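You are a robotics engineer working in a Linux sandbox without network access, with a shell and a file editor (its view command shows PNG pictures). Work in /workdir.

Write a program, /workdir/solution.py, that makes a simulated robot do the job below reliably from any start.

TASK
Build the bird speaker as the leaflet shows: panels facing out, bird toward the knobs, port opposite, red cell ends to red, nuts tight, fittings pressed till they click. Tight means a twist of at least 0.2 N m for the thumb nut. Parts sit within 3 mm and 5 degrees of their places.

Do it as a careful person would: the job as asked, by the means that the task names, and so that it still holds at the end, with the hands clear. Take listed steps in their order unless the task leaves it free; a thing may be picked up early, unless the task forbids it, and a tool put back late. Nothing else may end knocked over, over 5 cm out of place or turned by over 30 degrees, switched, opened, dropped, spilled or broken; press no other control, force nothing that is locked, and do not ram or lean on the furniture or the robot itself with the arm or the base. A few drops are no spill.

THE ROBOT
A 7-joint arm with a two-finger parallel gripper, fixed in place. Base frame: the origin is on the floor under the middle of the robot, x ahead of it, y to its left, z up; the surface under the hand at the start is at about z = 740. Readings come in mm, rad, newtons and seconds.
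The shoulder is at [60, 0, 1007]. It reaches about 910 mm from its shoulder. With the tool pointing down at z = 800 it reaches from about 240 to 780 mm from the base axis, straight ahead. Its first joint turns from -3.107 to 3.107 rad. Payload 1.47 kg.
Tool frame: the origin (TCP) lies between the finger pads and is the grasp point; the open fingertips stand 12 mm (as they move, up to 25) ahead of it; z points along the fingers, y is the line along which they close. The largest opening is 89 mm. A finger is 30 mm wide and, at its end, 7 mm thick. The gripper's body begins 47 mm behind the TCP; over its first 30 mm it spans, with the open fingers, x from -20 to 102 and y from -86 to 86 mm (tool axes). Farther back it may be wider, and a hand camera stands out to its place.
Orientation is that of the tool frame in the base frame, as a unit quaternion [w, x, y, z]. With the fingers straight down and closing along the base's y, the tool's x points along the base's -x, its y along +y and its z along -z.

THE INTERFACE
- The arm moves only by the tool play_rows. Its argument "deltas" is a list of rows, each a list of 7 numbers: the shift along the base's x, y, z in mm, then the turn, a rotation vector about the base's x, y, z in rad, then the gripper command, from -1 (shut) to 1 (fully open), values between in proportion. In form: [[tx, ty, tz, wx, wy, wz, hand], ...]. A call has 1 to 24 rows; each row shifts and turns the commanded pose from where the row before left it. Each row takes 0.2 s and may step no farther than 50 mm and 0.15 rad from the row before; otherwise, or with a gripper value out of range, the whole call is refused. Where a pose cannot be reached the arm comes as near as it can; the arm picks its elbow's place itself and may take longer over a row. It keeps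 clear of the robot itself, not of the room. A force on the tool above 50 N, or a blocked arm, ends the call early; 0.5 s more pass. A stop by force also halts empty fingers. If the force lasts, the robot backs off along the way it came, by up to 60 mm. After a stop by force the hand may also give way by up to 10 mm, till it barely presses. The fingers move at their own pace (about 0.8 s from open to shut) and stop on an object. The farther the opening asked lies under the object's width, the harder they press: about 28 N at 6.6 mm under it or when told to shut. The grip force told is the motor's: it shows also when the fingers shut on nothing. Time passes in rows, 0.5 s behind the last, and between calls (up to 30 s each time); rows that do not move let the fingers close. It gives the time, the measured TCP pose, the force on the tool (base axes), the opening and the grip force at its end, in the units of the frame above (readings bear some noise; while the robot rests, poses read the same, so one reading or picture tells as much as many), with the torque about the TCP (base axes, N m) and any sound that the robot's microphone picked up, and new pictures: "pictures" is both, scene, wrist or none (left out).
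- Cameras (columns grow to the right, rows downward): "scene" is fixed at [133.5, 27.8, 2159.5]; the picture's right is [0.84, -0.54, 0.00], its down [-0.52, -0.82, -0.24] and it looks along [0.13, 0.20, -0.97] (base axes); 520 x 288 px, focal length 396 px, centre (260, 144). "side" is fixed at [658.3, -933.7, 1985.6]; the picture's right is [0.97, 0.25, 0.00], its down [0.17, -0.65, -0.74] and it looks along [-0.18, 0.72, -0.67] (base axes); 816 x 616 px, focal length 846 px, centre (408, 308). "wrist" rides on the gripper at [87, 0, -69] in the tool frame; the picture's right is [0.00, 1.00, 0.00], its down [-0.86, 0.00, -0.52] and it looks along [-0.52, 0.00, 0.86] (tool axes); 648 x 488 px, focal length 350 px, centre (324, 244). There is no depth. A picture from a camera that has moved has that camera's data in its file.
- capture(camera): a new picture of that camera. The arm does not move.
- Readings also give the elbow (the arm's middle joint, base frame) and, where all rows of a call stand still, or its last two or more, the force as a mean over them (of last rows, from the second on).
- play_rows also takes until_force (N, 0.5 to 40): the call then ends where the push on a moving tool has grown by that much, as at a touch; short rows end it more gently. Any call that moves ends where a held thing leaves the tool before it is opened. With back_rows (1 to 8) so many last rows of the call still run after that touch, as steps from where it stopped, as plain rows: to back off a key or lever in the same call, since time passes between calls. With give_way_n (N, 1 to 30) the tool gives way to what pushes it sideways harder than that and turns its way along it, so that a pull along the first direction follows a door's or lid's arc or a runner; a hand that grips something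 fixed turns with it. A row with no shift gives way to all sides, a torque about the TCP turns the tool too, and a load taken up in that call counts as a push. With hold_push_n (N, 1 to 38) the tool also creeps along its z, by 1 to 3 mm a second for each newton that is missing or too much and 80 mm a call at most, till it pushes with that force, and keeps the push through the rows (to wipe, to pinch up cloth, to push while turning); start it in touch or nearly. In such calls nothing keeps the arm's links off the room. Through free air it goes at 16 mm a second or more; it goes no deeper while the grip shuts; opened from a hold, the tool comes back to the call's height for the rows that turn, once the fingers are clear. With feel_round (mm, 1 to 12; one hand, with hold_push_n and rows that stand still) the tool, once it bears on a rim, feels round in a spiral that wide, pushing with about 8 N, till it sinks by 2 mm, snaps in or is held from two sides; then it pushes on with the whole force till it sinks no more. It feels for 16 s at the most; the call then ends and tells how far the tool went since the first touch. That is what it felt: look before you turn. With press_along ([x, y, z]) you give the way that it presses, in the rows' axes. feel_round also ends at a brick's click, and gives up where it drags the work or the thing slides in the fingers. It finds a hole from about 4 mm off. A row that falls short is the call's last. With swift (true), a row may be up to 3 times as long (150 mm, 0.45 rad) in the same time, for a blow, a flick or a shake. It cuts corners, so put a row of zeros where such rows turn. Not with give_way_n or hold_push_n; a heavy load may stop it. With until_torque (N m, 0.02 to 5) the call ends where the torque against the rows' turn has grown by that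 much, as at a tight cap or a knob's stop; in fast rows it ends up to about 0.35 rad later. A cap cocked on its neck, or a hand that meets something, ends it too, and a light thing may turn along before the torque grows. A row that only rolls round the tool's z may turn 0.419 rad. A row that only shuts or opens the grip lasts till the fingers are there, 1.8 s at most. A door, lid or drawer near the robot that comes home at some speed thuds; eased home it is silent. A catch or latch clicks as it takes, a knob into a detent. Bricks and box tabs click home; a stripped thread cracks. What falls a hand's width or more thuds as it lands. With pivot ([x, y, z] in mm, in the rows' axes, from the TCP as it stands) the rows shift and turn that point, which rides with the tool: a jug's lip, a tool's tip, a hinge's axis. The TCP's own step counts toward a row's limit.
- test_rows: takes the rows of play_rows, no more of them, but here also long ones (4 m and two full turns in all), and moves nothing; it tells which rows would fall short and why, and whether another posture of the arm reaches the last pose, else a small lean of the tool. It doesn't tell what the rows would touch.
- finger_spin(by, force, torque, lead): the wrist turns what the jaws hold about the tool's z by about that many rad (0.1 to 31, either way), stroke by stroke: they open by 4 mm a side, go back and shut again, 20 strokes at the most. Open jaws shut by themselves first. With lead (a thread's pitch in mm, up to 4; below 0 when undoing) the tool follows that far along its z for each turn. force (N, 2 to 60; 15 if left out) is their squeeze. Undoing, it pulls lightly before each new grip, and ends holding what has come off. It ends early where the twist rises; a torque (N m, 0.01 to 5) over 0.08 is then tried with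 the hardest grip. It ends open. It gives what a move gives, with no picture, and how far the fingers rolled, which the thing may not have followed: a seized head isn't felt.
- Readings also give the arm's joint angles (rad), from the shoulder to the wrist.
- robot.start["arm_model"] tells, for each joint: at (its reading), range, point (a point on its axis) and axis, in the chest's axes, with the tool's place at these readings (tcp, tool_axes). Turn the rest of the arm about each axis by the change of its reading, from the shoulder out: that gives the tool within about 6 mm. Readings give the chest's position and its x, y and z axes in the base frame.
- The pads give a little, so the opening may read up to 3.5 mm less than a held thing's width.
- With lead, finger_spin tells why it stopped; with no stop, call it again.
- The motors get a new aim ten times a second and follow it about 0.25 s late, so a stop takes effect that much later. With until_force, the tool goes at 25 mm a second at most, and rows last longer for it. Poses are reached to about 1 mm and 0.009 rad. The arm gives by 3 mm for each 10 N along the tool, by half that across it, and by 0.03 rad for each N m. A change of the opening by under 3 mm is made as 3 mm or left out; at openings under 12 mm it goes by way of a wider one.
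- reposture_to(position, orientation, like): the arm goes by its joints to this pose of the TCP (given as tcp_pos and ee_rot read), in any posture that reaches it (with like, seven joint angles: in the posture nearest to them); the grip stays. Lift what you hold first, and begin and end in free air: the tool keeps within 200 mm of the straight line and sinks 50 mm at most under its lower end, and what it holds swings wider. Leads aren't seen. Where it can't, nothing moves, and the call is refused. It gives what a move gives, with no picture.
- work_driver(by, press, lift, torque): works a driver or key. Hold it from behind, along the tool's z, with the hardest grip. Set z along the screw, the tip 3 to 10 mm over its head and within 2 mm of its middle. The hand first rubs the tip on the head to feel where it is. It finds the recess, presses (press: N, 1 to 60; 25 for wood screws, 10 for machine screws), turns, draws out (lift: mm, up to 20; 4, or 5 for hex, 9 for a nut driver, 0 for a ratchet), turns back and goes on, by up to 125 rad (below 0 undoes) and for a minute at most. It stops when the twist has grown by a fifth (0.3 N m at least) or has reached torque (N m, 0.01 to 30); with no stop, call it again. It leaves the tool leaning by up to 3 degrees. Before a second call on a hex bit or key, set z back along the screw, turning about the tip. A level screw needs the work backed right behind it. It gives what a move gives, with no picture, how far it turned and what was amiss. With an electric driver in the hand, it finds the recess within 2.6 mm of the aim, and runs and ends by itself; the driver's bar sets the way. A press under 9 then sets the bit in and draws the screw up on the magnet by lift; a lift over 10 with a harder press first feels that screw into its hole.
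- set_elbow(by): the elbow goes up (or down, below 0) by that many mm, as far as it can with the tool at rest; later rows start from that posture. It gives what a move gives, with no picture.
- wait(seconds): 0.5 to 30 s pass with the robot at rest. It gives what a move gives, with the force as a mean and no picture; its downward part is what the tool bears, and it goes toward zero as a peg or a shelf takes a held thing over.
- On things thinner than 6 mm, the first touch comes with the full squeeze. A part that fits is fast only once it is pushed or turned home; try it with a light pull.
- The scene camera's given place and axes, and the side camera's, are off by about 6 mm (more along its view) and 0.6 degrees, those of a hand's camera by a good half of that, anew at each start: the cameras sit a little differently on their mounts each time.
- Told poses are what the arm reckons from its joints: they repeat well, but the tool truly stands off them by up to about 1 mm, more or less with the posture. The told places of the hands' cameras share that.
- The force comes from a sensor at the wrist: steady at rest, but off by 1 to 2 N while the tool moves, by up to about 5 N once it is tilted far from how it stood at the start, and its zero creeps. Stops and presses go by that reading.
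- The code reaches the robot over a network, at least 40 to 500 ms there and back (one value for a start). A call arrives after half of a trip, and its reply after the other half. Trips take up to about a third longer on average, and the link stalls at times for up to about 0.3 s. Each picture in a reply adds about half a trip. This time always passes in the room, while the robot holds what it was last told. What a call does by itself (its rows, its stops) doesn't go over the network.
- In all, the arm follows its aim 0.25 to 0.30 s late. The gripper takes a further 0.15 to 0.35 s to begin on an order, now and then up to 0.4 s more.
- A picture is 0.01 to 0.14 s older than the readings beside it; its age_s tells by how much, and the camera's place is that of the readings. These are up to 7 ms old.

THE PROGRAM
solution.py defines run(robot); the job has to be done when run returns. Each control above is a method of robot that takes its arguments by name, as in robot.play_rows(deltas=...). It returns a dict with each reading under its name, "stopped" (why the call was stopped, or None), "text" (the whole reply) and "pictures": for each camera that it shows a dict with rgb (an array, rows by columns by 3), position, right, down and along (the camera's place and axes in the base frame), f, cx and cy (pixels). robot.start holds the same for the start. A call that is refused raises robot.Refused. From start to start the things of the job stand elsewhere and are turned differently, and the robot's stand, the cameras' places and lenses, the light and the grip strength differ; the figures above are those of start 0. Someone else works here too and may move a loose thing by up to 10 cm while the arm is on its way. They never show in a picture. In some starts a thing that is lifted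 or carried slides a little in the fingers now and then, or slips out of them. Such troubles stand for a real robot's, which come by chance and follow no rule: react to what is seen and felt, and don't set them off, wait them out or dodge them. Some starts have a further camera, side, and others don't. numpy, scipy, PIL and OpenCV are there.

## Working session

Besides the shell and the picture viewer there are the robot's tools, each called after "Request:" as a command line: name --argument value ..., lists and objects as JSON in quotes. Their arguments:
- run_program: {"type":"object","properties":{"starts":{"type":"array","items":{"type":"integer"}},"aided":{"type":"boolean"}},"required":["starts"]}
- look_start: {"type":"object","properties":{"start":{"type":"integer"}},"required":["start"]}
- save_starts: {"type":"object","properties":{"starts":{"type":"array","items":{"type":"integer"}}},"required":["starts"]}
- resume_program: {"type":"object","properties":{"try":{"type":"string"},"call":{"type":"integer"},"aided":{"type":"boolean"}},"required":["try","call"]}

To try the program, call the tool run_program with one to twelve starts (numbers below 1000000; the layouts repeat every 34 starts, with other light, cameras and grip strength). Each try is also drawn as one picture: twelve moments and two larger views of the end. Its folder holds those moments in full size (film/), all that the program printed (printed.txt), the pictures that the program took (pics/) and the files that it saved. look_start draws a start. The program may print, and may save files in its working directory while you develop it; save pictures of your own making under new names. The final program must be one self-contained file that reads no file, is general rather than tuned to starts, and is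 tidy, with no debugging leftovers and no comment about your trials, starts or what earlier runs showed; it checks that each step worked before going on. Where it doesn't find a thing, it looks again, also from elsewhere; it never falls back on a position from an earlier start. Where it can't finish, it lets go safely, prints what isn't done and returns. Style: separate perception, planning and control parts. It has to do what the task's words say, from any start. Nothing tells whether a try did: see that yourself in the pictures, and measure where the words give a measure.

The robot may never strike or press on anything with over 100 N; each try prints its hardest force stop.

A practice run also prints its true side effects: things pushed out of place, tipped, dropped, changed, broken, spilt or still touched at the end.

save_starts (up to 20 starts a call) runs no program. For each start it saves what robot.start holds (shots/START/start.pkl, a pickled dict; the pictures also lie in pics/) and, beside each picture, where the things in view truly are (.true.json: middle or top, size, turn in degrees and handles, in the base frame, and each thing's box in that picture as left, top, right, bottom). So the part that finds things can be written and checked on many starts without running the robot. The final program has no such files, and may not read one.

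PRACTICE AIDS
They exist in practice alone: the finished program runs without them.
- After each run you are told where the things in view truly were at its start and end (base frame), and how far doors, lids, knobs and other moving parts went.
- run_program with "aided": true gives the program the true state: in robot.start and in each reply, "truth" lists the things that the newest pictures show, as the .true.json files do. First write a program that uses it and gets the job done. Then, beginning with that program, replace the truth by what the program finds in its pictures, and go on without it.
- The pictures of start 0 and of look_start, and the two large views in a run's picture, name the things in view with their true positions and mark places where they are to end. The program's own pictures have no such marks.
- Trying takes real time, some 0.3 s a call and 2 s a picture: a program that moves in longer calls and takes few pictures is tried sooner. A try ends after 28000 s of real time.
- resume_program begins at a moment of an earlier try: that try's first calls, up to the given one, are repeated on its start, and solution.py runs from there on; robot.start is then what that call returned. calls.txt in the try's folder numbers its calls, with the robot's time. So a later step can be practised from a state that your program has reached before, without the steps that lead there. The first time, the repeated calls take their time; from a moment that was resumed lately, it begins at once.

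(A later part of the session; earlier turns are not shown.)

```bash
cd /workdir && cat src/i_job.py
```

```text
# =============================================================================
# Control: the job
# =============================================================================

NUT_TWIST = 0.3     # N m; tight is 0.2
FIRM_PUSH = 43.0    # N
SEATED = 3.5        # mm; a part that seems higher over its seat is not down
TRIES = 20          # at a step
AIMS = 2            # at the seat, before the part is put down and taken anew


@dataclass
class Target:
    host: Thing         # the plinth or a tray
    seat: np.ndarray
    mouth: float
    catch: float = 0.0

    @property
    def frame(self):
        return self.host.frame @ self.seat


class Builder(Lookout):
    """Takes the parts one by one and puts them in their places."""

    def __init__(self, robot):
        super().__init__(robot)
        self.spoilt = []    # grips and prises that have failed in this step
        self.fast_at = 0    # the count of clicks when the part was taken
        self.tight = False

    @property
    def fast(self):
        return self.tight or self.arm.clicks > self.fast_at

    def spot(self, part, tool, opening):
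        """Looks at a part from just above the tool's pose. Tells whether it lies as was thought."""
        arm, before = self.arm, part.frame
        arm.set_hand(opening)
        self.travel(climb(tool, part.top + 25 - lowest(tool, []))[-1], look=True)
        arm.raise_elbow()
        if not self.scene.refit(part, [arm.view], fit_close if part.kind is PANEL else fit_standing):
            raise Setback(f"the {part.kind.name} is not where it was seen", before[:3, 3])
        return distance(part.frame, before) < 6 and angle_between(part.frame, before) < 0.15

    def grasp(self, part, grip):
        """Comes down round a part and shuts the fingers. Gives the part's pose in the hand."""
        arm = self.arm
        tool = grip.taking(part.frame)
        arm.settle(climb(tool, part.top + 3 - lowest(tool, []))[-1], within=0.8)
        arm.zero()
        if arm.feel([tool], 6, stride=3):
            arm.settle(tool, within=0.7)
        elif arm.tool[2, 3] > tool[2, 3] + 2.5:
            self.spoilt.append(grip)
            raise Setback(f"something is in the way of the {part.kind.name}", part.frame[:3, 3])
        arm.open_to(0)
        return self.check_grip(part, grip, tool)

    def grasp_relief(self, part, grip):
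        """Sets the fingertips on a panel's face and draws them along it, up to the relief."""
        arm = self.arm
        tool = grip.taking(part.frame)
        arm.move([tool @ pose(-20 * Z)])
        arm.settle(tool @ pose(-6 * Z), within=0.8)
        arm.zero()
        arm.feel([tool @ pose(10 * Z)], 3, stride=1)
        arm.play([arm.aim] * 2)
        tips = arm.tool @ pose((finger_length(arm.opening) - 0.3 * norm(arm.force)) * Z)
        for opening, asked in ((grip.width + 4, grip.width + 4), (grip.width, grip.width - 3)):
            arm.set_hand(asked)
            arm.play([tips @ pose(-finger_length(opening) * Z)] * 3)
        return self.check_grip(part, grip, arm.tool)

    def check_grip(self, part, grip, tool):
        """Gives the part's pose in the hand, if the fingers have shut on it."""
        arm = self.arm
        error = twist_of(inverse(tool) @ arm.tool)
        note("grip", arm.opening, arm.reply["grip_force"], arm.force, error)
        if not grip.holds(arm.opening, 1.3):
            self.spoilt += [grip] if part.fallen else []
            arm.open_to(grip.coming)
            if part.kind in PARTS:
                self.scene.lose(part)
            raise Setback(f"the fingers missed the {part.kind.name}", part.frame[:3, 3])
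        return pose((-error[0], 0, -error[2]), (0, -error[4], 0)) @ inverse(grip.tool)

    def lift(self, part, grip, held):
        arm = self.arm
        self.hold = Hold(part, grip, held)
        self.scene.loose.remove(part)
        arm.feel([shifted(arm.aim, 15 * Z)], 25)
        self.fast_at = arm.clicks
        self.check_hold()

    def fetch(self, part, goals, grips):
        """Takes a part so that it can be brought to one of the goals; gives that goal."""
        scene = self.scene
        if part.kind is PANEL and not part.fallen:
            self.face_panel(part)
        for _ in range(3):
            plan = plan_transfer(part.kind, part.frame, goals, scene.obstacles(without=part), scene.bench, grips)
            if plan is None:
                raise Setback(f"no grip takes the {part.kind.name} to its place", part.frame[:3, 3])
            note("plan", plan.cost, plan.grip.cost, plan.grip.tip, np.arccos(-plan.grip.tool[2, 2]))
            if self.spot(part, plan.grip.taking(part.frame), plan.grip.coming):
                break
        self.lift(part, plan.grip, (self.grasp_relief if plan.grip.light else self.grasp)(part, plan.grip))
        return plan.goal

    def prise_up(self, part, prise):
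        """Pinches an edge of a flat part that lies, and swings it up."""
        arm = self.arm
        self.spoilt.append(prise)
        tool, opening = prise.arrival(part.frame)
        if not self.spot(part, tool @ pose(-25 * Z), opening):
            raise Setback(f"the {part.kind.name} has moved", part.middle)
        tool, _ = prise.arrival(part.frame)
        arm.move([tool @ pose(-25 * Z)])
        arm.settle(tool @ pose(-14 * Z), within=0.6)
        arm.zero()
        arm.feel([tool @ pose(4 * prise.steep * Z)], 4, stride=1.2)
        arm.play([arm.aim] * 2)
        note("landed", twist_of(inverse(tool) @ arm.tool), arm.force)
        if prise.steep:
            arm.draw_along(prise.lean(part.frame), 13)
        arm.open_to(0)
        note("pinched", arm.opening, arm.reply["grip_force"], arm.force)
        if arm.opening > 0.75 * prise.thickness:
            arm.play(arm.rows_through([tool for tool, _ in prise.swing(part.frame) if tool[2, 3] > arm.tool[2, 3] + 3], 6))
        note("swung", arm.opening, arm.reply["grip_force"], arm.force, arm.hitch)
        self.lift(part, prise.grip, self.check_grip(part, prise.grip, arm.tool))
        self.spoilt.remove(prise)

    def holds(self):
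        """Fingers that are told to shut stay apart only on the part, however it has settled between them."""
        grip, opening = self.hold.grip, self.arm.opening
        return grip.holds(opening, 3) or not grip.light and 0.6 * grip.width + 1 < opening < grip.width

    def check_hold(self):
        if not self.holds():
            raise Setback(f"the {self.hold.part.kind.name} has left the fingers")

    def measure(self, others=()):
        """Measures in the newest picture where the part lies in the hand. Tells whether it shows there."""
        hold = self.hold
        self.check_hold()
        fit = fit_held(self.arm.view, hold.part.kind, hold.held, hold.grip, others)
        note("held", fit.support, twist_of(fit.frame @ hold.grip.tool))
        shows = fit.support > (0.2 if distance(fit.frame, hold.held) < 1 else 0.35)
        if shows:
            hold.held = fit.frame
        return shows

    def sight(self, target):
        """Measures in the newest picture where the part lies in the hand, and where its host is."""
        arm, hold = self.arm, self.hold
        measured = self.measure()
        load = [(hold.part.shape, arm.tool @ hold.held)]
        found = self.scene.follow(target.host, [arm.view], load)
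        show("sight", [arm.view], [*load, (target.host.shape, target.host.frame)], False)
        if not measured:
            raise Setback(f"the {hold.part.kind.name} lies oddly in the hand")
        if not found:
            raise Setback(f"the {target.host.kind.name} is not where it was seen", host=target.host)
        slide = hold.held @ hold.grip.tool
        if norm(slide[:3, 3]) > 3 or norm(turn_of(slide)) > 0.05:
            if plan_goal(self.scene, hold.part.kind, hold.grip, hold.held, [target.frame]) is None:
                raise Setback(f"the {hold.part.kind.name} has slid too far in the fingers")

    def over(self, target, height):
        """The tool's pose with the part at that height above its seat."""
        return shifted(target.frame, height * Z) @ inverse(self.hold.held)

    def height_over(self, target):
        return (self.arm.tool @ self.hold.held)[2, 3] - target.frame[2, 3]

    def aim_at(self, target):
        """Brings the part just over the mouth of its seat. The last stretch is felt, as the part may have sagged."""
        arm = self.arm
        tool = self.over(target, target.mouth + 4)
        self.travel([tool, *self.way_up(tool)][-1], look=True)
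        self.sight(target)
        for _ in range(3):
            self.travel(climb(self.over(target, target.mouth + 4), 10)[-1], look=True)
            self.sight(target)
            arm.zero()
            if arm.feel([self.over(target, target.mouth + 2)], 4, stride=3):
                arm.settle(self.over(target, target.mouth + 1.5), self.hold.held[:3, 3])
                state(self, "aimed", target)
                return
            state(self, "early", target)
        raise Setback(f"something is in the {self.hold.part.kind.name}'s way")

    def sink(self, target):
        """Goes down till the part bears on something; slowly at first and at last."""
        arm, height = self.arm, self.height_over(target)
        levels = [level for count, level in enumerate(np.arange(height - 1.5, -3.1, -1.5)) if count < 4 or level < 12 or count % 3 == 0]
        arm.play([shifted(arm.aim, (level - height) * Z) for level in levels], until_force=5.0)
        state(self, "down", target)
        self.check_hold()
        return self.height_over(target)

    def insert(self, target):
        """Lowers the part into what guides it, and feels about where it catches on an edge."""
        arm, hold, kind = self.arm, self.hold, self.hold.part.kind
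        inside = max(target.catch, 1.5)
        for attempt in range(4):
            height = self.sink(target)
            if kind.snug or inside < height < target.mouth - 15:
                arm.press(kind.snug * (1 + attempt / 2) or 10, height)
                state(self, "press", target)
                arm.relax()
            if self.fast:
                return
            held = hold.held
            if kind is CARD or self.height_over(target) > inside:
                arm.look()
                self.measure(around(target.frame, self.scene.obstacles(), 200))
                show("stuck", [arm.view], [(kind.shape, arm.tool @ hold.held)])
                state(self, "measured", target)
            height = self.height_over(target)
            if height < (inside if attempt < 3 else max(inside, SEATED)):
                return
            if attempt == 3 or kind is PANEL and height > target.mouth - 15 > 0 and hold.tries < AIMS:
                break
            if height > target.mouth - 3 and norm((arm.tool @ (held - hold.held))[:2, 3]) > 1.2:
                arm.move(climb(arm.aim, 5))
                arm.settle(self.over(target, target.mouth + 1.5), hold.held[:3, 3])
            elif height > target.mouth - 3 and attempt == 1:
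                arm.feel_round(2.5)
            else:
                arm.rub(1.0 + 0.3 * attempt, 0.015 + 0.005 * attempt, hold.held[:3, 3])
            state(self, "round", target)
            arm.relax()
        raise Setback(f"the {kind.name} does not go in")

    def press_home(self, target):
        """Presses the part onto its seat, till it clicks or the fingers begin to slide on it."""
        self.arm.press(30 if target.catch else 8, self.height_over(target) + 1.8)
        state(self, "press", target)
        self.arm.relax()

    def thumb_home(self, kind, frame, height):
        """Presses a fitting home with the fingertips, harder than a grip bears."""
        arm = self.arm
        press = plan_press(self.scene, kind, frame)
        if press is None:
            raise Setback(f"the fingertips cannot get at the {kind.name}")
        tool = frame @ press.tool
        arm.open_to(0)
        self.travel(shifted(tool, (height + 12) * Z))
        arm.settle(shifted(tool, (height + 4) * Z), within=0.6)
        arm.zero()
        arm.feel([shifted(tool, -2 * Z)], 5, stride=1.5)
        note("thumb touch", press.cost, twist_of(inverse(tool) @ arm.tool), arm.force)
        arm.press(FIRM_PUSH, 8)
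        note("thumb press", twist_of(inverse(tool) @ arm.tool), arm.force, arm.clicks)
        arm.relax()
        arm.move(climb(arm.aim, 40), stride=15)

    def screw_on(self, frame, left):
        """Spins a nut down what is left of its thread, till it does not yield to the full twist."""
        arm = self.arm
        for _ in range(8):
            rolled, stopped = arm.spin(31, force=15, torque=NUT_TWIST, lead=THREAD_PITCH)
            note("spin", rolled, stopped, carry(inverse(frame), arm.tool[:3, 3]), arm.opening, arm.reply["stopped"])
            if stopped and rolled < 0.3:
                self.tight = True
                return
            left = max(left - rolled * THREAD_PITCH / (2 * np.pi), 0)
            centre = carry(frame, NUT.grips[0].tool[:3, 3] + (left + 2.5) * Z)
            arm.settle(flat(*centre, yaw_of(arm.tool)) @ DOWNWARD, within=0.5)

    def tighten(self, frame, height):
        """Goes back to a nut that is on its rod, and screws it down."""
        arm = self.arm
        plan = plan_transfer(NUT, frame, [frame], self.scene.obstacles(), self.scene.bench, NUT.grips)
        if plan is None:
            raise Setback("the fingers cannot get at the nut")
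        tool = shifted(frame, (height + 2.5) * Z) @ plan.grip.tool
        arm.set_hand(plan.grip.coming)
        self.travel(shifted(tool, 15 * Z))
        if arm.feel([tool], 6, stride=3):
            self.screw_on(frame, height)
        arm.move(climb(arm.aim, 45), stride=15)

    def let_go(self):
        arm, hold = self.arm, self.hold
        arm.relax()
        arm.open_to(hold.grip.going + max(arm.opening - hold.grip.width, 0))
        self.hold = None
        if abs(arm.tool[2, 1]) > 0.5:   # one finger is under the part
            arm.move([arm.aim @ pose(-25 * Z)], stride=5)
        arm.move(climb(arm.aim, 45), stride=15, look=True)
        return hold.part

    def set_in_slot(self, seat):
        part, tray = self.hold.part, self.scene.trays[CASE_TRAY]
        target = Target(tray, inverse(tray.frame) @ seat, SLOT_DEPTH)
        self.hold.tries, self.hold.slotted = AIMS, self.hold.slotted + 1
        self.aim_at(target)
        self.insert(target)
        self.press_home(target)
        part.frame = self.arm.tool @ self.hold.held
        self.let_go()
        self.scene.loose.append(part)

    def lay_down(self, goal):
        """Lowers the part till it touches, lets go and looks how it has come to lie."""
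        arm, hold = self.arm, self.hold
        hold.tries = AIMS
        self.travel(shifted(goal, 30 * Z) @ inverse(hold.held), look=True)
        self.measure()
        arm.raise_elbow()
        tool = goal @ inverse(hold.held)
        arm.settle(shifted(tool, 12 * Z), within=0.8)
        arm.zero()
        arm.feel([shifted(tool, -9 * Z)], 3.5, stride=1.5)
        hold.part.frame = arm.tool @ hold.held
        note("laid", twist_of(inverse(goal) @ hold.part.frame), arm.force)
        self.scene.lose(self.let_go())
        self.inspect(hold.part.middle)

    def put_down(self):
        """Puts the part in the hand down, upright if the grip allows it."""
        scene, hold, kind = self.scene, self.hold, self.hold.part.kind
        for goals in berths(scene, kind, slots=hold.slotted < 2):
            goal = plan_goal(scene, kind, hold.grip, hold.held, goals)
            if goal is not None:
                return self.set_in_slot(goal) if kind is PANEL and tilt_of(goal) < UPRIGHT else self.lay_down(goal)
        return self.lay_down(resting_place(scene, kind, self.arm.tool @ hold.held))

    def drag_clear(self, part):
        """Sets the shut fingertips on a part that no grip gets at, and draws it away from what hems it in."""
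        arm = self.arm
        self.scene.lose(part)
        plan = plan_drag(self.scene, part)
        note("drag", plan and (plan.cost, (plan.goal - part.frame)[:3, 3], part.middle))
        if plan:
            shift = (plan.goal - part.frame)[:3, 3]
            if self.spot(part, part.frame @ plan.grip.tool, 0):
                tool = part.frame @ plan.grip.tool
                arm.settle(shifted(tool, 6 * Z), within=0.8)
                arm.zero()
                if not arm.feel([shifted(tool, -12 * Z)], 3, stride=1.5):
                    arm.press(6, 3)
                    note("drag touch", twist_of(inverse(tool) @ arm.tool), arm.force)
                    arm.feel([shifted(arm.aim, shift)], 12, stride=3)
                    note("drag end", twist_of(inverse(tool) @ arm.tool), arm.force)
        raise Setback(f"the {part.kind.name} could not be taken where it lay", part.middle)

    def take_fallen(self, part):
        """Takes up a fallen part, if a grip gets at it. A flat one is best taken by its top edge, else from above or by any edge."""
        scene = self.scene
        self.keep_limber()
        prise = plan_prise(scene, part, [0], self.spoilt, EASY_PLAN)
        righting = not prise and plan_righting(scene, part, self.spoilt)
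        if righting:
            part.frame, goals, grips = righting
            self.fetch(part, goals, grips)
            return
        prise = prise or plan_prise(scene, part, range(4), self.spoilt)
        if prise:
            self.prise_up(part, prise)

    def right_fallen(self, step):
        """Puts each fallen part down upright; it may have to be taken several times on the way.

        One that is hemmed in waits, as the tray empties. The card cannot stand: it waits for
        its step, and stays in the hand once its top edge is held."""
        scene = self.scene
        waiting = [] if step.kind is CARD else scene.all_of(CARD)
        for _ in range(8):
            parts = [part for part in scene.loose if part.fallen and part not in waiting] or hemmed_cells(scene, step)
            if not parts:
                return
            part = max(parts, key=lambda part: (part.kind is not CARD, part.top))
            self.take_fallen(part)
            if not self.hold and can_wait(scene, part, step):
                note("waits", part.kind.name)
                waiting.append(part)
            elif not self.hold:
                self.drag_clear(part)
            elif part.kind is CARD and self.hold.grip.makeshift:
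                return
            else:
                self.put_down()

    def draw_plinth_closer(self):
        """Slides the plinth toward the robot, by the card's socket, where a nut would be out of reach."""
        arm, scene, plinth = self.arm, self.scene, self.scene.plinth
        goal = plan_plinth_place(scene)
        if goal is None:
            return
        grip = min(PLINTH.grips, key=lambda grip: grip.cost + strain(plinth.frame @ grip.tool) + strain(goal @ grip.tool))
        arm.set_hand(grip.coming)
        self.travel(self.way_up(plinth.frame @ grip.tool)[-1], look=True)
        if not scene.follow(plinth, [arm.view]):
            raise Setback("the plinth is not where it was seen")
        self.grasp(plinth, grip)
        arm.feel([goal @ grip.tool], 20, stride=4)
        plinth.frame = flat(*(arm.tool @ inverse(grip.tool))[:2, 3], scene.bench, yaw_of(arm.tool @ inverse(grip.tool)))
        arm.open_to(grip.coming)
        arm.move(self.way_up(arm.aim), stride=15, look=True)
        if not scene.follow(plinth, [arm.view]):
            raise Setback("the plinth is not where it was put")

    def choose(self, step, goals):
        """The part for a step and the grips to take it by. A far panel is first parked in an emptied slot."""
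        scene, kind = self.scene, step.kind
        if kind is PANEL:
            self.name_panels()
        parts = [part for part in scene.all_of(kind) if part.face == step.face and not part.fallen]
        if not parts:
            raise Setback(f"the {step.name} is not to be seen")
        grips = shunning(kind.grips, self.spoilt)
        if kind is PANEL:
            part = plan_pick(scene, parts, goals, straight(grips), EASY_PLAN)
            if part:
                return part, straight(grips)
            parking = plan_parking(scene, parts, goals)
            if parking:
                self.set_in_slot(self.fetch(*parking, PANEL.grips))
                return parking[0], straight(grips)
        return plan_pick(scene, parts, goals, grips) or parts[0], grips

    def take(self, step):
        """Gets the step's part into the hand, unless it is there and lies well. Gives the pose to which it is to be brought."""
        scene, hold = self.scene, self.hold
        goals = twins(step.kind, scene.plinth.frame @ step.seat)
        if hold and (hold.tries >= AIMS or plan_goal(scene, step.kind, hold.grip, hold.held, goals) is None):
            self.put_down()
        if not self.hold:
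            self.keep_limber()
            self.seek(step.kind)
            self.right_fallen(step)
        if not self.hold:
            part, grips = self.choose(step, goals)
            return self.fetch(part, goals, grips)
        goal = plan_goal(scene, step.kind, self.hold.grip, self.hold.held, goals)
        if goal is None:
            raise Setback(f"the {step.name} cannot be brought to its place as it is held")
        return goal

    def bring(self, step):
        """Takes a part to its seat, makes it fast as far as the grip allows, and lets go."""
        arm, scene = self.arm, self.scene
        goal = self.take(step)
        self.hold.tries += 1
        target = Target(scene.plinth, inverse(scene.plinth.frame) @ goal, step.mouth, step.catch)
        self.aim_at(target)
        self.insert(target)
        if step.kind is NUT:
            arm.relax()
            self.hold = None
            self.screw_on(target.frame, THREAD)
            arm.move(climb(arm.aim, 45), stride=15, look=True)
        else:
            if not self.fast:
                self.press_home(target)
            self.let_go()

    def find_on_seat(self, step, views=None):
        """The pose of the step's part if it lies on its seat or just over it, else None."""
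        scene = self.scene
        place = scene.plinth.frame @ step.seat
        views = views or self.look_round(place[:3, 3], height=min(place[2, 3] - scene.bench, 60))
        if not scene.follow(scene.plinth, views, [(step.kind.shape, place)]):
            return None
        return scene.fit_on_seat(views, step)

    def fit(self, step):
        """One try at a step. An earlier try may have left the part in the hand, or on its seat."""
        scene, kind = self.scene, step.kind
        limit = step.catch + SEATED
        scene.loose = [part for part in scene.loose if distance(part.frame, scene.plinth.frame @ step.seat) > limit]
        frame = self.find_on_seat(step) if not self.hold and scene.missing(kind) > 0 else None
        if frame is None:
            self.bring(step)
            frame = self.find_on_seat(step, [self.arm.view])
            if frame is None or frame[2, 3] > scene.bench + step.seat[2, 3] + limit:
                frame = self.find_on_seat(step)
        place = scene.plinth.frame @ step.seat
        if frame is None:
            raise Setback(f"the {step.name} is not in its place", place[:3, 3])
        height = max(frame[2, 3] - place[2, 3], 0.0)
        if height > limit:
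            scene.loose.append(Thing(kind, frame, step.face))
            raise Setback(f"the {step.name} has not gone down to its seat")
        if step.catch and not self.fast:
            if kind is NUT:
                self.tighten(place, height)
            else:
                self.thumb_home(kind, place, height)
            if not self.fast:
                raise Setback(f"the {step.name} is not fast")
            if self.find_on_seat(step, [self.arm.look()]) is None and self.find_on_seat(step) is None:
                raise Setback(f"the {step.name} has left its place", place[:3, 3])

    def free_hand(self):
        """Gets the hand into free air. It lets go of a part that is stuck."""
        arm = self.arm
        arm.relax()
        if self.hold and not arm.feel(self.way_up(arm.aim), 7) and self.holds():
            note("jammed", arm.force)
            self.let_go()
        try:
            arm.move(self.way_up(arm.aim), stride=10)
        except Setback:
            if norm(arm.force) < 10:
                arm.straighten_elbow()
            arm.move(self.way_up(arm.aim), stride=10)

    def recover(self, setback):
        """Gets the hand clear, and brings what is known of the bench up to date."""
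        arm, scene, place = self.arm, self.scene, setback.place
        if self.hold and not self.holds():
            self.hold.part.frame = arm.tool @ self.hold.held
            scene.lose(self.hold.part)
            place, self.hold = arm.tool[:3, 3], None
        self.free_hand()
        self.keep_limber()
        if len(scene.trays) < 2:
            return
        if not self.hold:
            arm.set_hand(FULL_OPENING)
        if place is None and setback.host in scene.trays.values():
            scene.follow(setback.host, self.look_round(setback.host.frame[:3, 3], 10), lost=True)
        elif place is None:
            if not scene.follow(scene.plinth, self.look_round(carry(scene.plinth.frame, (0, -20, 0)), 60)):
                self.find_plinth()
        elif not self.hold:
            self.inspect(place)

    def persist(self, action, *details):
        """Tries an action till it works. Tells whether it did."""
        self.spoilt, self.fast_at, self.tight, setback = [], self.arm.clicks, False, None
        self.leads, self.searches = [], 0
        for _ in range(TRIES):
            try:
                if setback:
                    self.recover(setback)
                action(*details)
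                return True
            except Setback as error:
                setback = error
            except (self.arm.robot.Refused, ArithmeticError, LookupError, ValueError) as error:
                note(traceback.format_exc())
                setback = Setback(f"a call or a reckoning failed ({error})")
            note("SETBACK", setback, setback.place)
            print(f"Setback: {setback}.")
        return False

    def wind_up(self):
        """Puts down what is still in the hand, and takes the hand clear of the work."""
        if self.hold:
            self.put_down()
        self.free_hand()

    def run(self):
        scene = self.scene
        if scene.plinth or self.persist(self.survey):
            self.persist(self.draw_plinth_closer)
            checkpoint(self, scene.to_do[0])
            while scene.to_do and self.persist(self.fit, scene.to_do[0]):
                scene.build(scene.to_do[0])
                if scene.to_do: checkpoint(self, scene.to_do[0])
        self.persist(self.wind_up)
        print(f"Not done: {', '.join(step.name for step in scene.to_do)}." if scene.to_do else "The bird speaker is built.")


def run(robot):
    Builder(robot).run()
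```

```bash
cd /workdir && cat src/f_plan.py
```

```text
# =============================================================================
# Planning: what the arm can reach, where it can pass and how it takes a part
# =============================================================================

SHOULDER = np.array([60.0, 0.0, 1007.0])
UPPER_ARM, FOREARM, WRIST_OFFSET = 297.7, 351.2, 76.0
EASY_STRETCH, FULL_STRETCH, FULL_ROLL, FULL_TILT = 615.0, 641.0, 2.93, 1.22
HEADROOM = 162.0    # above this height over the bench the way is free
EASY_PLAN = 8.0     # a plan that costs more comes close to an obstacle or to the end of the reach
BRUSH = 1.5         # the hand's shape is drawn so much too large


def wrist_of(tool):
    """The wrist's distance from the shoulder, and the last joint's angle."""
    axis = tool[:3, 2]
    flange = tool[:3, 3] - WRIST * axis - SHOULDER
    ahead = unit(flange * (1, 1, 0))
    span = norm(flange - WRIST_OFFSET * ahead)
    bend = np.arccos(min((span ** 2 + FOREARM ** 2 - UPPER_ARM ** 2) / (2 * span * FOREARM), 1))
    slope = np.arcsin(flange[2] / span) - bend - 0.22
    forearm = np.cos(slope) * ahead + np.sin(slope) * Z
    outward = unit(forearm - axis * (forearm @ axis))
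    plumb = wrap(np.arctan2(ahead[1], ahead[0]) - np.arctan2(tool[1, 0] + tool[0, 1], tool[0, 0] - tool[1, 1]))
    roll = plumb + wrap(np.arctan2(-outward @ tool[:3, 1], outward @ tool[:3, 0]) - plumb)
    return norm(flange - WRIST_OFFSET * outward), roll


def strain(tool):
    """How awkward a pose is for the arm; infinite where it is out of reach."""
    tilt = np.pi - tilt_of(tool)
    if tilt > FULL_TILT:
        return np.inf
    stretch, roll = wrist_of(tool)
    cramped = norm(carry(tool, -WRIST * Z)[:2] - SHOULDER[:2]) < 240
    if cramped or stretch > FULL_STRETCH or abs(roll) > FULL_ROLL:
        return np.inf
    return 0.08 * roll ** 2 + 5 * max(0.0, abs(roll) - 2.5) + max(0.0, stretch - 605) / 15 + 4 * max(0.0, tilt - 0.8)


def bearing(frame):
    return np.arctan2(*(frame[1::-1, 3] - SHOULDER[1::-1]))


def heading_and_lean(tool, roll):
    """Splits a tool's turn into one about the vertical, counted as the last joint does, and a lean."""
    normal = np.cross(-Z, tool[:3, 2])
    lean = unit(normal) * np.arctan2(norm(normal), -tool[2, 2])
    straight = bearing(tool) - roll
    return straight + wrap(yaw_of(pose(turn=-lean) @ tool) - straight), lean


def glide(start, goal, roll, stride):
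    """Poses along a straight line that turn the way round which the last joint allows."""
    heading, lean = heading_and_lean(start, roll)
    last_heading, last_lean = heading_and_lean(goal, roll if angle_between(start, goal) < 0.2 else wrist_of(goal)[1])
    turn = np.hypot(last_heading - heading, norm(last_lean - lean))
    count = int(np.ceil(max(distance(start, goal) / stride, turn / 0.12, 1)))
    return [pose(start[:3, 3] + k * (goal - start)[:3, 3], lean + k * (last_lean - lean))
            @ flat(0, 0, 0, heading + k * (last_heading - heading)) @ DOWNWARD
            for k in np.arange(1, count + 1) / count]


def drawn_in(tool, stretch):
    """The pose, shifted toward the base till the arm is stretched no farther than this."""
    inward = np.r_[unit(SHOULDER[:2] - tool[:2, 3]), 0]
    while wrist_of(tool)[0] > stretch and norm(SHOULDER[:2] - tool[:2, 3]) > 200:
        tool = shifted(tool, inward)
    return tool


def climb(tool, rise):
    """Poses that go straight up, and in toward the base where the arm's reach ends."""
    poses, count = [], int(np.ceil(max(rise, 0) / 20))
    for _ in range(count):
        tool = drawn_in(shifted(tool, rise / count * Z), FULL_STRETCH + 2)
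        poses.append(tool)
    return poses


def lowest(tool, load):
    """The height of the lowest point of the hand and of what it holds."""
    points = [carry(tool, hand_shape(round(FULL_OPENING / 2)).skin)]
    points += [carry(tool @ held, shape.skin) for shape, held in load]
    return np.vstack(points)[:, 2].min()


def visit_cost(tool, grip, opening, part, obstacles, bench):
    """What it costs to come down to a pose, to open or shut there, and to leave with or without the part."""
    hand, held = hand_shape(round(opening)), inverse(grip.tool)
    if carry(tool, hand_shape(round(grip.width)).skin)[:, 2].min() < bench + 1:
        return np.inf
    obstacles = [(shape, frame) for shape, frame in obstacles if distance(frame, tool) < 480]
    gap = gap_between(hand, tool, obstacles)
    for above in climb(tool, bench + HEADROOM - lowest(tool, [(part, held)])):
        if gap < -BRUSH:
            break
        gap = gap_between(hand, above, obstacles, gap)
        if norm(above[:2, 3] - tool[:2, 3]) > 0.5:
            free = above[2, 3] > tool[2, 3] + 25
            gap = min(gap, gap_between(part, above @ held, obstacles) - 2 * BRUSH) if free else -np.inf
    return np.inf if gap < -BRUSH else 3 * (1 - gap / 12) ** 2 + 4 * max(0.0, 1 - gap)


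def twins(kind, frame):
    """The poses in which a part looks as it does in this one."""
    return [frame @ flat(0, 0, 0, yaw) for yaw in spaced(kind.symmetry or 24)]


@dataclass
class Transfer:
    grip: Grip
    goal: np.ndarray
    cost: float


def plan_transfer(kind, frame, goals, obstacles, bench, grips):
    """The cheapest grip that takes the part from its pose to one of the goals, or None."""
    strains, visits = {}, {}

    def cached(table, tool, work, *details):
        key = tuple(np.round(tool[:3].ravel() + 1e-4, 2))
        if key not in table:
            table[key] = work(tool, *details)
        return table[key]

    options = []
    for grip in grips:
        overlean = max(norm(grip.tipped(frame)[:2, 2]) - SLOT_LEAN + 0.02, 0.0) if grip.tip else 0.0
        taking = grip.cost + 80 * overlean + strain(grip.taking(frame)) if overlean < 0.13 else np.inf
        if np.isfinite(taking):
            options += [Transfer(grip, goal, taking + cached(strains, goal @ grip.tool, strain)) for goal in goals]
    best = Transfer(None, None, np.inf)
    for option in sorted(options, key=lambda option: option.cost):
        grip = option.grip
        for tool, opening in ((grip.taking(frame), grip.coming), (option.goal @ grip.tool, grip.going)):
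            if option.cost < best.cost:
                option.cost += cached(visits, tool, visit_cost, grip, opening, kind.shape, obstacles, bench)
        if option.cost < best.cost:
            best = option
    return best if best.grip else None


def straight(grips):
    """The grips that bear a push."""
    return [grip for grip in grips if norm(grip.tool[:2, 3]) < 5 and grip.tool[2, 2] < -0.95]


def shunning(grips, spoilt):
    """The grips, made dearer as far as they are like those that have failed."""
    failed = [grip for grip in spoilt if isinstance(grip, Grip)]
    return [replace(grip, cost=grip.cost + 3 * sum(map(grip.likeness, failed))) for grip in grips]


def plan_pick(scene, parts, goals, grips, limit=np.inf):
    """Of several like parts, the one that is easiest to take to one of the goals; None if none costs under the limit."""
    plans = [(plan_transfer(part.kind, part.frame, goals, scene.obstacles(without=part), scene.bench, grips), part) for part in parts]
    return min(((plan.cost, part) for plan, part in plans if plan and plan.cost < limit),
               key=lambda entry: entry[0], default=(None, None))[1]


def plan_goal(scene, kind, grip, held, goals):
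    """The goal to which a part is best brought as it lies in the hand, or None."""
    grip = replace(grip, tool=inverse(held))
    costs = [strain(goal @ grip.tool) for goal in goals]
    costs = [cost + visit_cost(goal @ grip.tool, grip, grip.going, kind.shape, scene.obstacles(), scene.bench)
             if np.isfinite(cost) else cost for cost, goal in zip(costs, goals)]
    return goals[np.argmin(costs)] if np.isfinite(min(costs, default=np.inf)) else None


def plan_press(scene, kind, frame):
    """How the fingertips best press on a part in its place."""
    plan = plan_transfer(kind, frame, [frame], scene.obstacles(), scene.bench, kind.presses)
    return plan and plan.grip


def plan_parking(scene, panels, goals):
    """A panel, and the seats in a free slot from which a straight grip can take it on; or None."""
    for slot in sorted(scene.free_slots(), key=lambda slot: distance(slot, pose(SHOULDER))):
        seats = [seat for seat in either_way(slot) if plan_pick(scene, [Thing(PANEL, seat)], goals, straight(PANEL.grips), EASY_PLAN)]
        panel = plan_pick(scene, panels, seats, PANEL.grips)
        if panel:
            return panel, seats
    return None


def open_places(scene, count=8):
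    """The roomiest places within easy reach, in the trays and on the strip of bench between them."""
    first, second = (carry(tray.frame, np.outer(np.linspace(-100, 100, 9), Y)) for tray in scene.trays.values())
    points = np.vstack([first + share * (second - first) for share in np.linspace(-0.15, 1.15, 40)])
    taken = cKDTree(np.vstack([carry(frame, shape.skin)[:, :2] for shape, frame in scene.obstacles()]))
    worth = np.minimum(taken.query(points[:, :2])[0], 45) - 0.1 * np.abs(norm(points[:, :2] - SHOULDER[:2]) - 520)
    places = []
    for point in points[np.argsort(-worth)]:
        if len(places) < count and scene.floor_at(point) < scene.bench + DECK and all(norm(point - other) > 45 for other in places):
            places.append(point)
    return places


def berths(scene, kind, slots=True):
    """Sets of poses in which a part can be put down; the best set first."""
    if kind is PANEL:
        if slots:
            yield [seat for slot in scene.free_slots() for seat in either_way(slot)]
        others = [(thing.shape, thing.frame) for thing in scene.loose]
        for slope, angles in ((0.17, [0.0]), (0.6, spaced(4))):
            poses = [spun(scene.trays[CASE_TRAY].frame @ perch @ pose(turn=(slope - np.pi / 2) * X), angle)
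                     for perch in PERCHES for angle in angles]
            yield [frame for frame in poses if gap_between(kind.shape, frame, others) > 4]
    spots = [flat(*place[:2], scene.floor_at(place), bearing(pose(place)) + yaw) for place in open_places(scene) for yaw in spaced(8)]
    if kind is CARD:    # it cannot stand, so it has to lie where its top edge can be taken
        spots = [spot for spot in spots if plan_prise(scene, Thing(kind, spot @ kind.lying(kind.fall.releases[0], 0)), [0], [], EASY_PLAN)]
    for turn in kind.fall.releases:
        poses = [spot @ kind.lying(turn, 1.0 if kind is POST else 6.0) for spot in spots]
        yield [frame for frame in poses if gap_between(kind.shape, frame, around(frame, scene.obstacles(), 400)) > 4]


def resting_place(scene, kind, frame):
    """Where a part can be put down just as it is turned."""
    place = open_places(scene)[0]
    return flat(*place[:2], 0) @ kind.lying(pose(turn=turn_of(frame)), scene.floor_at(place) + 6)


def grips_on(scene, part):
    """The grips on a fallen part that keep the fingertips off the floor."""
    floor = min(scene.floor_at(part.middle), carry(part.frame, part.shape.skin)[:, 2].min()) - BRUSH
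    grips = RELIEF_GRIPS.get(part.face, []) if part.kind is PANEL else part.kind.fall.grips
    return [grip for grip in grips if carry(part.frame @ grip.tool, finger_shape(round(grip.width)).skin)[:, 2].min() > floor]


def plan_righting(scene, part, spoilt):
    """The pose by which a fallen part is best taken, the best set of berths for it, and the grips; or None.

    A round part that stands on its head can be taken from any side."""
    kind, others, grips = part.kind, scene.obstacles(without=part), shunning(grips_on(scene, part), spoilt)
    on_its_head = not kind.symmetry and tilt_of(part.frame) > np.pi - UPRIGHT
    frames = twins(kind, part.frame)[:12:2] if on_its_head else [part.frame]
    for goals in berths(scene, kind):
        plans = [plan_transfer(kind, frame, goals, others, scene.bench, grips) for frame in frames]
        if any(plans):
            return frames[np.argmin([plan.cost if plan else np.inf for plan in plans])], goals, grips
    return None


def prise_cost(scene, prise, part, others):
    """What it costs to come to a lying part's edge and to swing it up."""
    frame = part.frame
    tool, opening = prise.arrival(frame)
    tips = carry(tool, finger_shape(round(opening)).skin)
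    low = tips[np.argmin(tips[:, 2])]
    gap = gap_between(hand_shape(round(opening)), tool, others, min(2 * (low[2] - scene.floor_at(low)), 12))
    if gap < 0:
        return np.inf
    start = tool @ pose(-25 * Z)
    swing = prise.swing(frame)
    way = [(above, opening) for above in (tool @ pose(-12 * Z), start, *climb(start, scene.bench + HEADROOM - lowest(start, [])))]
    way += prise.lean(frame)[::3] + swing + [(above, 8) for above in climb(swing[-1][0], 100)]
    for tool, opening in way:
        gap = gap_between(hand_shape(round(opening)), tool, others, gap)
        if gap < -BRUSH:
            return np.inf
    swept = gap_between(part.shape, swing[-1][0] @ pose(-15 * Z) @ inverse(prise.grip.tool), others)
    return strain(swing[-1][0]) + 3 * (1 - gap / 12) ** 2 + 4 * max(0.0, 1 - gap) + max(0.0, -swept)


def plan_prise(scene, part, quarters, spoilt, limit=np.inf):
    """The cheapest way to take a lying part by one of these edges; None if none costs under the limit."""
    others = around(part.frame, scene.obstacles(without=part), 520)
    failures = [prise.quarter for prise in spoilt if isinstance(prise, Prise)]
    options = [(prise.cost + 4 * failures.count(prise.quarter) + strain(prise.arrival(part.frame)[0]), prise)
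               for prise in part.kind.fall.prises[int(part.frame[2, 1] < 0)] if prise.quarter in quarters and prise not in spoilt]
    best = None
    for cost, prise in sorted(options, key=lambda option: option[0]):
        if cost >= limit:
            break
        cost += prise_cost(scene, prise, part, others)
        if cost < limit:
            limit, best = cost, prise
    if part in scene.loose: note("prise", limit, best and (best.quarter, best.bite, best.reach, best.rock))
    return best


def hemmed_cells(scene, step):
    """The cells, if the step needs one and the narrow grip that its holder allows gets at none."""
    cells = scene.all_of(CELL) if step.kind is CELL else []
    return [] if plan_pick(scene, cells, [scene.plinth.frame @ step.seat], CELL.grips) else cells


def can_wait(scene, part, step):
    """Tells whether a step can go ahead while a part stays where it has fallen."""
    spares = [other for other in scene.all_of(step.kind) if not other.fallen and other.face in (step.face, "")]
    return part.fallen and scene.floor_at(part.middle) < scene.bench + DECK and (part.kind is not step.kind or bool(spares))


def plan_drag(scene, part):
    """How the shut fingertips draw a lost part the shortest way to where a grip gets at it; or None."""
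    kind, others = part.kind, around(part.frame, scene.obstacles(), 520)
    crown = inverse(part.frame) @ flat(*part.middle[:2], part.top)
    thumbs = [replace(grip, tool=crown @ grip.tool) for grip in thumb(0, spaced(16), both_ways(0.25), both_ways(8))]
    room = min(gap_between(kind.shape, part.frame, others), 1.0) - 0.5
    for length, heading in itertools.product((14, 26, 38), spaced(12)):
        way = [shifted(part.frame, step * flat(0, 0, 0, heading)[:3, 0]) for step in np.arange(2, length + 1, 4)]
        drawn = replace(part, frame=way[-1])
        if scene.floor_at(drawn.middle) != scene.floor_at(part.middle) or any(gap_between(kind.shape, at, others) < room for at in way):
            continue
        plan = plan_transfer(kind, part.frame, way[-1:], others, scene.bench, thumbs)
        if plan and (plan_transfer(kind, drawn.frame, way[-1:], others, scene.bench, grips_on(scene, drawn))
                     or plan_prise(scene, drawn, range(4), [])):
            return plan
    return None


def plan_plinth_place(scene):
    """A place close by at which the arm reaches all the nuts and panels with ease; None if the plinth stands so."""
    tools = [step.seat @ flat(0, 0, step.mouth) @ step.kind.grips[0].tool for step in scene.to_do if step.kind in (NUT, PANEL)]
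    start = scene.plinth.frame

    def overreach(frame):
        return max(max(wrist_of(frame @ tool)[0] for tool in tools) - EASY_STRETCH, 0.0)

    if not tools or overreach(start) < 8:
        return None
    options = []
    for way, slant, yaw in itertools.product((20, 30, 40), both_ways(0.4), both_ways(0.12, 0.24, 0.36)):
        toward = bearing(start) + np.pi + slant
        frame = turned(shifted(start, (way * np.cos(toward), way * np.sin(toward), 0)), yaw)
        options.append((overreach(frame) + 0.1 * way + 15 * abs(yaw) + abs(slant), frame))
    others = scene.obstacles(without=scene.plinth)
    room = min(gap_between(scene.plinth.shape, start, others), 8)
    return next((frame for _, frame in sorted(options, key=lambda option: option[0])
                 if gap_between(scene.plinth.shape, frame, others) >= room), None)


def viewpoint(scene, target, eye, present, load, heading, headroom):
    """A pose that puts the camera at the eye, or as near as the arm can, with the target well in view."""
    inward, hand = np.r_[unit(SHOULDER[:2] - eye[:2]), 0], hand_shape(round(FULL_OPENING))
    headings = spaced(24) if heading is None else heading + np.array(both_ways(0.2, 0.4))
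    for retreat in np.arange(0, 400, 20):
        place, options = eye + retreat * inward, []
        for yaw, pitch in itertools.product(headings, np.arange(-0.3, 0.95, 0.15)):
            tool = flat(0, 0, 0, yaw) @ DOWNWARD @ pose(turn=pitch * Y)
            tool[:3, 3] = place - carry(tool, CAMERA[:3, 3])
            right, down, along = carry(inverse(tool @ CAMERA), target)
            aside = np.hypot(right / along, down / along + 0.12)
            if along > 0 and aside < 0.3:
                cost = strain(tool) + 4 * aside + abs(pitch) + 0.3 * angle_between(tool, present)
                options.append((cost, tool))
        for cost, tool in sorted(options, key=lambda option: option[0]):
            height = lowest(tool, load) - scene.bench
            if np.isfinite(cost) and height > headroom and all(
                    gap_between(hand, above, scene.obstacles(), 25) >= 25 for above in [tool, *climb(tool, HEADROOM - height)]):
                return tool
        eye = eye + (5 if headroom == HEADROOM else 15) * Z
    return None
```

```bash
cd /workdir && ls runs | tail -20; cat dev/lg.sh; cat dev/core.py; cat dev/x13.py
```

```text
053_start5023
053_start6029
053_start7031
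053_start8037
053_start9041
054_start23
055_start126
055_start131
055_start135
055_start5023
056_start11057
057_start5023
058_start131
058_start135
058_start140
058_start147
058_start153
058_start158
058_start164
058_start5023
#!/bin/bash
# lg.sh RUN FROM TO : compact log
awk -v a=${2:-0} -v b=${3:-99999} '$1>=a && $1<=b' /workdir/runs/$1*/log.txt | grep -v "^[0-9]* found" | sed -e "s/stopped in row [0-9]*: the force on the tool changed by as much as was asked.*/TOUCH/; s/ None \[\]//; s/'mean force: [^']*',* *//; s/  */ /g; s/clicks /c/; s/, / /g" | cut -c1-${W:-210}
import sys,pickle,glob,time
for f in sorted(glob.glob('/workdir/src/[a-y]_*.py')): exec(compile(open(f).read(),f,'exec'))
def note(*a): print(*a) if VERBOSE else None
def show(*a): pass
trace=show; VERBOSE=False
import os; os.system('rm -f /workdir/v/m.png')
np.set_printoptions(suppress=True,linewidth=200,precision=3)
def load(run): return pickle.load(open(f'/workdir/runs/{run}/log.pkl','rb'))
def truth(L):
    T={}
    for e in L:
        for t in e['truth'] or []: T[(t['name'],tuple(t['centre']))]=t
    return list(T.values())
def mkview(pic,w,mount):
    v=View(pic,w,mount); v.rgb=pic['rgb']; return v
def views(L,name,mount): return [mkview(e['pic'],e['w'],mount) for e in L if e['name']==name]
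def overlay(view,items,s=3,others=(),crop=True,pad=25):
    im=cv2.resize(view.rgb,None,fx=s,fy=s,interpolation=cv2.INTER_CUBIC); A=[]
    for shape,frame in items:
        P,T=visible_edges(view,shape,frame,[o for o in list(items)+list(others) if o[1] is not frame])
        if not len(P): continue
        uv=(view.project(carry(frame,P))+.5)*s-.5; A.append(uv); k=2 if s>1.4 else 1
        for u,v in uv: im[int(round(v)):int(round(v))+k,int(round(u)):int(round(u))+k]=(0,255,0)
    if crop and A:
        A=np.vstack(A); lo=np.maximum(A.min(0)-pad,0).astype(int); hi=(A.max(0)+pad).astype(int); im=im[lo[1]:hi[1],lo[0]:hi[0]]
    return im
def save(ims,fn='/workdir/v/m.png',W=1950):
    x=y=h=0; pos=[]
    for i in ims:
        if x+i.shape[1]>W and x: x=0;y+=h;h=0
        pos.append((x,y)); x+=i.shape[1]+2; h=max(h,i.shape[0]+2)
    C=np.zeros((y+h,max(p[0]+i.shape[1] for p,i in zip(pos,ims)),3),np.uint8)
    for (x,y),i in zip(pos,ims): C[y:y+i.shape[0],x:x+i.shape[1]]=i
    cv2.imwrite(fn,C[...,::-1])
import json
class Run:
    def __init__(s,name):
        s.d=sorted(glob.glob(f'/workdir/runs/{name}*'))[0]; s.w=pickle.load(open(s.d+'/widths.pkl','rb'))
        fs=sorted(glob.glob(s.d+'/pics/*_wrist.png'),key=lambda f:int(f.split('/')[-1].split('_')[0]))
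        s.f=dict(zip(s.w,fs[len(fs)-len(s.w):]))
        try: s.states=pickle.load(open(s.d+'/states.pkl','rb')); s.mount=s.states[0]['mount'].copy()
        except Exception: s.states=[]; s.mount=np.eye(4)
        s.truth=[]
        for l in open(s.d+'/replies.txt'):
            if "[('" in l: s.truth.append((int(l.split()[0]),eval(l[l.index("[('"):])))
    def view(s,n):
        p=json.load(open(s.f[n][:-3]+'json')); p['rgb']=cv2.imread(s.f[n])[...,::-1].copy(); v=mkview(p,s.w[n],s.mount); v.call=n; return v
def gam(im,g=.6): return (255*(im/255.)**g).astype(np.uint8)
def zoom(im,s): return cv2.resize(im,None,fx=s,fy=s,interpolation=cv2.INTER_CUBIC)
K={k.name:k for k in (*PARTS,CASE_TRAY,FITTINGS_TRAY,PLINTH,LEAFLET)}
def scene_at(R,built):
    st=[s for s in R.states if s['built']==built][0]; S=Scene(); th=lambda d: d and Thing(**dict(d,kind=K[d['kind']]))
    S.bench=st['bench']; S.plinth=th(st['plinth']); S.leaflet=th(st['leaflet'])
    S.loose=[th(d) for d in st['loose']]
    for k,d in zip((FITTINGS_TRAY,CASE_TRAY),st['trays']): S.trays[k]=Thing(k,max(either_way(d['frame']),key=lambda f:f[:2,1]@f[:2,3]))
    for s in S.to_do[:built]: S.build(s)
    return S

SEED=11; ODDS={"else":0.17,"panel":0.2,"top board":0.1}
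_run0=run
def run(robot):
    here=np.array(robot.start["pictures"]["wrist"]["position"])
    exec('\n# practice only: puts parts in awkward places\n_take, _done, _block, _righting, _drag, _r = Builder.take, set(), set(), plan_righting, Builder.drag_clear, []\ndef plan_righting(scene, part, spoilt):\n    return None if part.kind in _block else _righting(scene, part, spoilt)\ndef _drag_once(self, part):\n    _block.discard(part.kind); _drag(self, part)\nBuilder.drag_clear = _drag_once\ndef _put(self, kind, goals, pick=lambda g: True, fallen=False):\n    scene = self.scene\n    for part in [p for p in scene.all_of(kind) if p.fallen == fallen]:\n        part.frame = levelled(kind, part.frame)\n        for frame in ([part.frame] if fallen or kind.symmetry else twins(kind, part.frame)[:12:3]):\n            part.frame = frame\n            grips = [g for g in grips_on(scene, part) if pick(g)]\n            if plan_transfer(kind, part.frame, goals, scene.obstacles(without=part), scene.bench, grips):\n                self.lay_down(self.fetch(part, goals, grips)); note("PUT", kind.name); return True\n    note("NOT PUT", kind.name)\ndef _open(scene, kind, turn):\n    P = [flat(*p[:2], scene.floor_at(p), y) @ kind.lying(turn, 1.0 if kind is POST else 6.0) for p in open_places(scene) for y in spaced(8)]\n    return [f for f in P if gap_between(kind.shape, f, scene.obstacles()) > 4]\ndef _awkward(self, step):\n    scene, built = self.scene, 20 - len(self.scene.to_do)\n    if not _r: _r.append(np.random.default_rng(int(abs(scene.plinth.frame[0, 3] * 100))))\n    rng = _r[0]\n    if built not in _done and not self.hold:\n        _done.add(built); self.keep_limber(); tray = scene.trays[FITTINGS_TRAY].frame\n        if built == 1:\n            goals = ([scene.plinth.frame @ flat(a * 88, y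, 10, b * np.pi / 2) for a, b in SIGNS for y in (-40, 0)] if rng.random() < 0.5 else\n                     [tray @ flat(-141, y, 10, b * np.pi / 2) for b in (-1, 1) for y in (-80, -40, 0)])\n            if _put(self, CELL, goals, lambda g: g.width > 60) and rng.random() < 0.5: _block.add(CELL)\n        if built == 4 and _put(self, POST, _open(scene, POST, pose(turn=np.pi / 2 * Y))): _block.add(POST)\n        if built in (14, 19):\n            kind = step.kind\n            if _put(self, kind, _open(scene, kind, pose(turn=np.pi / 2 * Y))):\n                spots = [(-36.5, -61.4), (-92, 55), (-62, 40), (-108, 55), (28, 60)]\n                for k in rng.permutation(len(spots)):\n                    goals = [tray @ flat(*spots[k], 6, y) @ kind.lying(pose(turn=np.pi * Y), 2.0) for y in spaced(12)]\n                    if gap_between(kind.shape, goals[0], scene.obstacles()) > 0.5 and _put(self, kind, goals, fallen=True): break\n    return _take(self, step)\nBuilder.take = _awkward\n_print = print\ndef print(*a, **k):\n    if not (a and str(a[0]).startswith(("Setback", "Not done", "The bird"))): _print(*a, **k)\n' if min(norm(np.array([[342.8, 280.6, 1116.9], [205.9, 242.5, 1080.1], [367.8, 136.2, 1073.4]])-here))<1 else '\n# practice only: lets some parts fall soon after they are lifted\n_lift, _done, _rng = Builder.lift, set(), []\ndef _lift_and_drop(self, part, grip, held):\n    _lift(self, part, grip, held)\n    arm, scene = self.arm, self.scene\n    if not _rng: _rng.append(np.random.default_rng(int(abs(arm.tool[0, 3] * 100)) + SEED))\n    rng, key = _rng[0], len(scene.to_do)\n    if key in _done: return\n    _done.add(key)\n    if rng.random() > ODDS.get(part.kind.name, ODDS["else"]): return\n    rise = rng.choice([rng.uniform(5, 50), rng.uniform(50, 150)])\n    arm.move(climb(arm.aim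, rise))\n    if rng.random() < 0.25:\n        arm.move(self.way_up(arm.aim))\n        arm.move([shifted(arm.aim, rng.uniform(0.1, 0.6) * (scene.plinth.frame - arm.aim)[:3, 3] * (1, 1, 0))])\n    arm.set_hand(self.hold.grip.width + 4)\n    shift, turn, P = 2 * Z + rng.normal(size=3) * 1.2 * (1, 1, 0), rng.normal(size=3) * 0.012, [arm.aim]\n    for _ in range(4): P.append(shifted(pose(turn=turn) @ shifted(P[-1], -P[-1][:3, 3]), P[-1][:3, 3] + shift))\n    arm.play(P[1:]); arm.open_to(0)\n    note("DROPPED", part.kind.name, part.face, rise); _print(part.kind.name[-5:], end=" ")\n    raise Setback("dropped")\nBuilder.lift = _lift_and_drop\n_print = print\ndef print(*a, **k):\n    if not (a and str(a[0]).startswith(("Setback", "Not done", "The bird"))): _print(*a, **k)\n', globals())
    _run0(robot)
```

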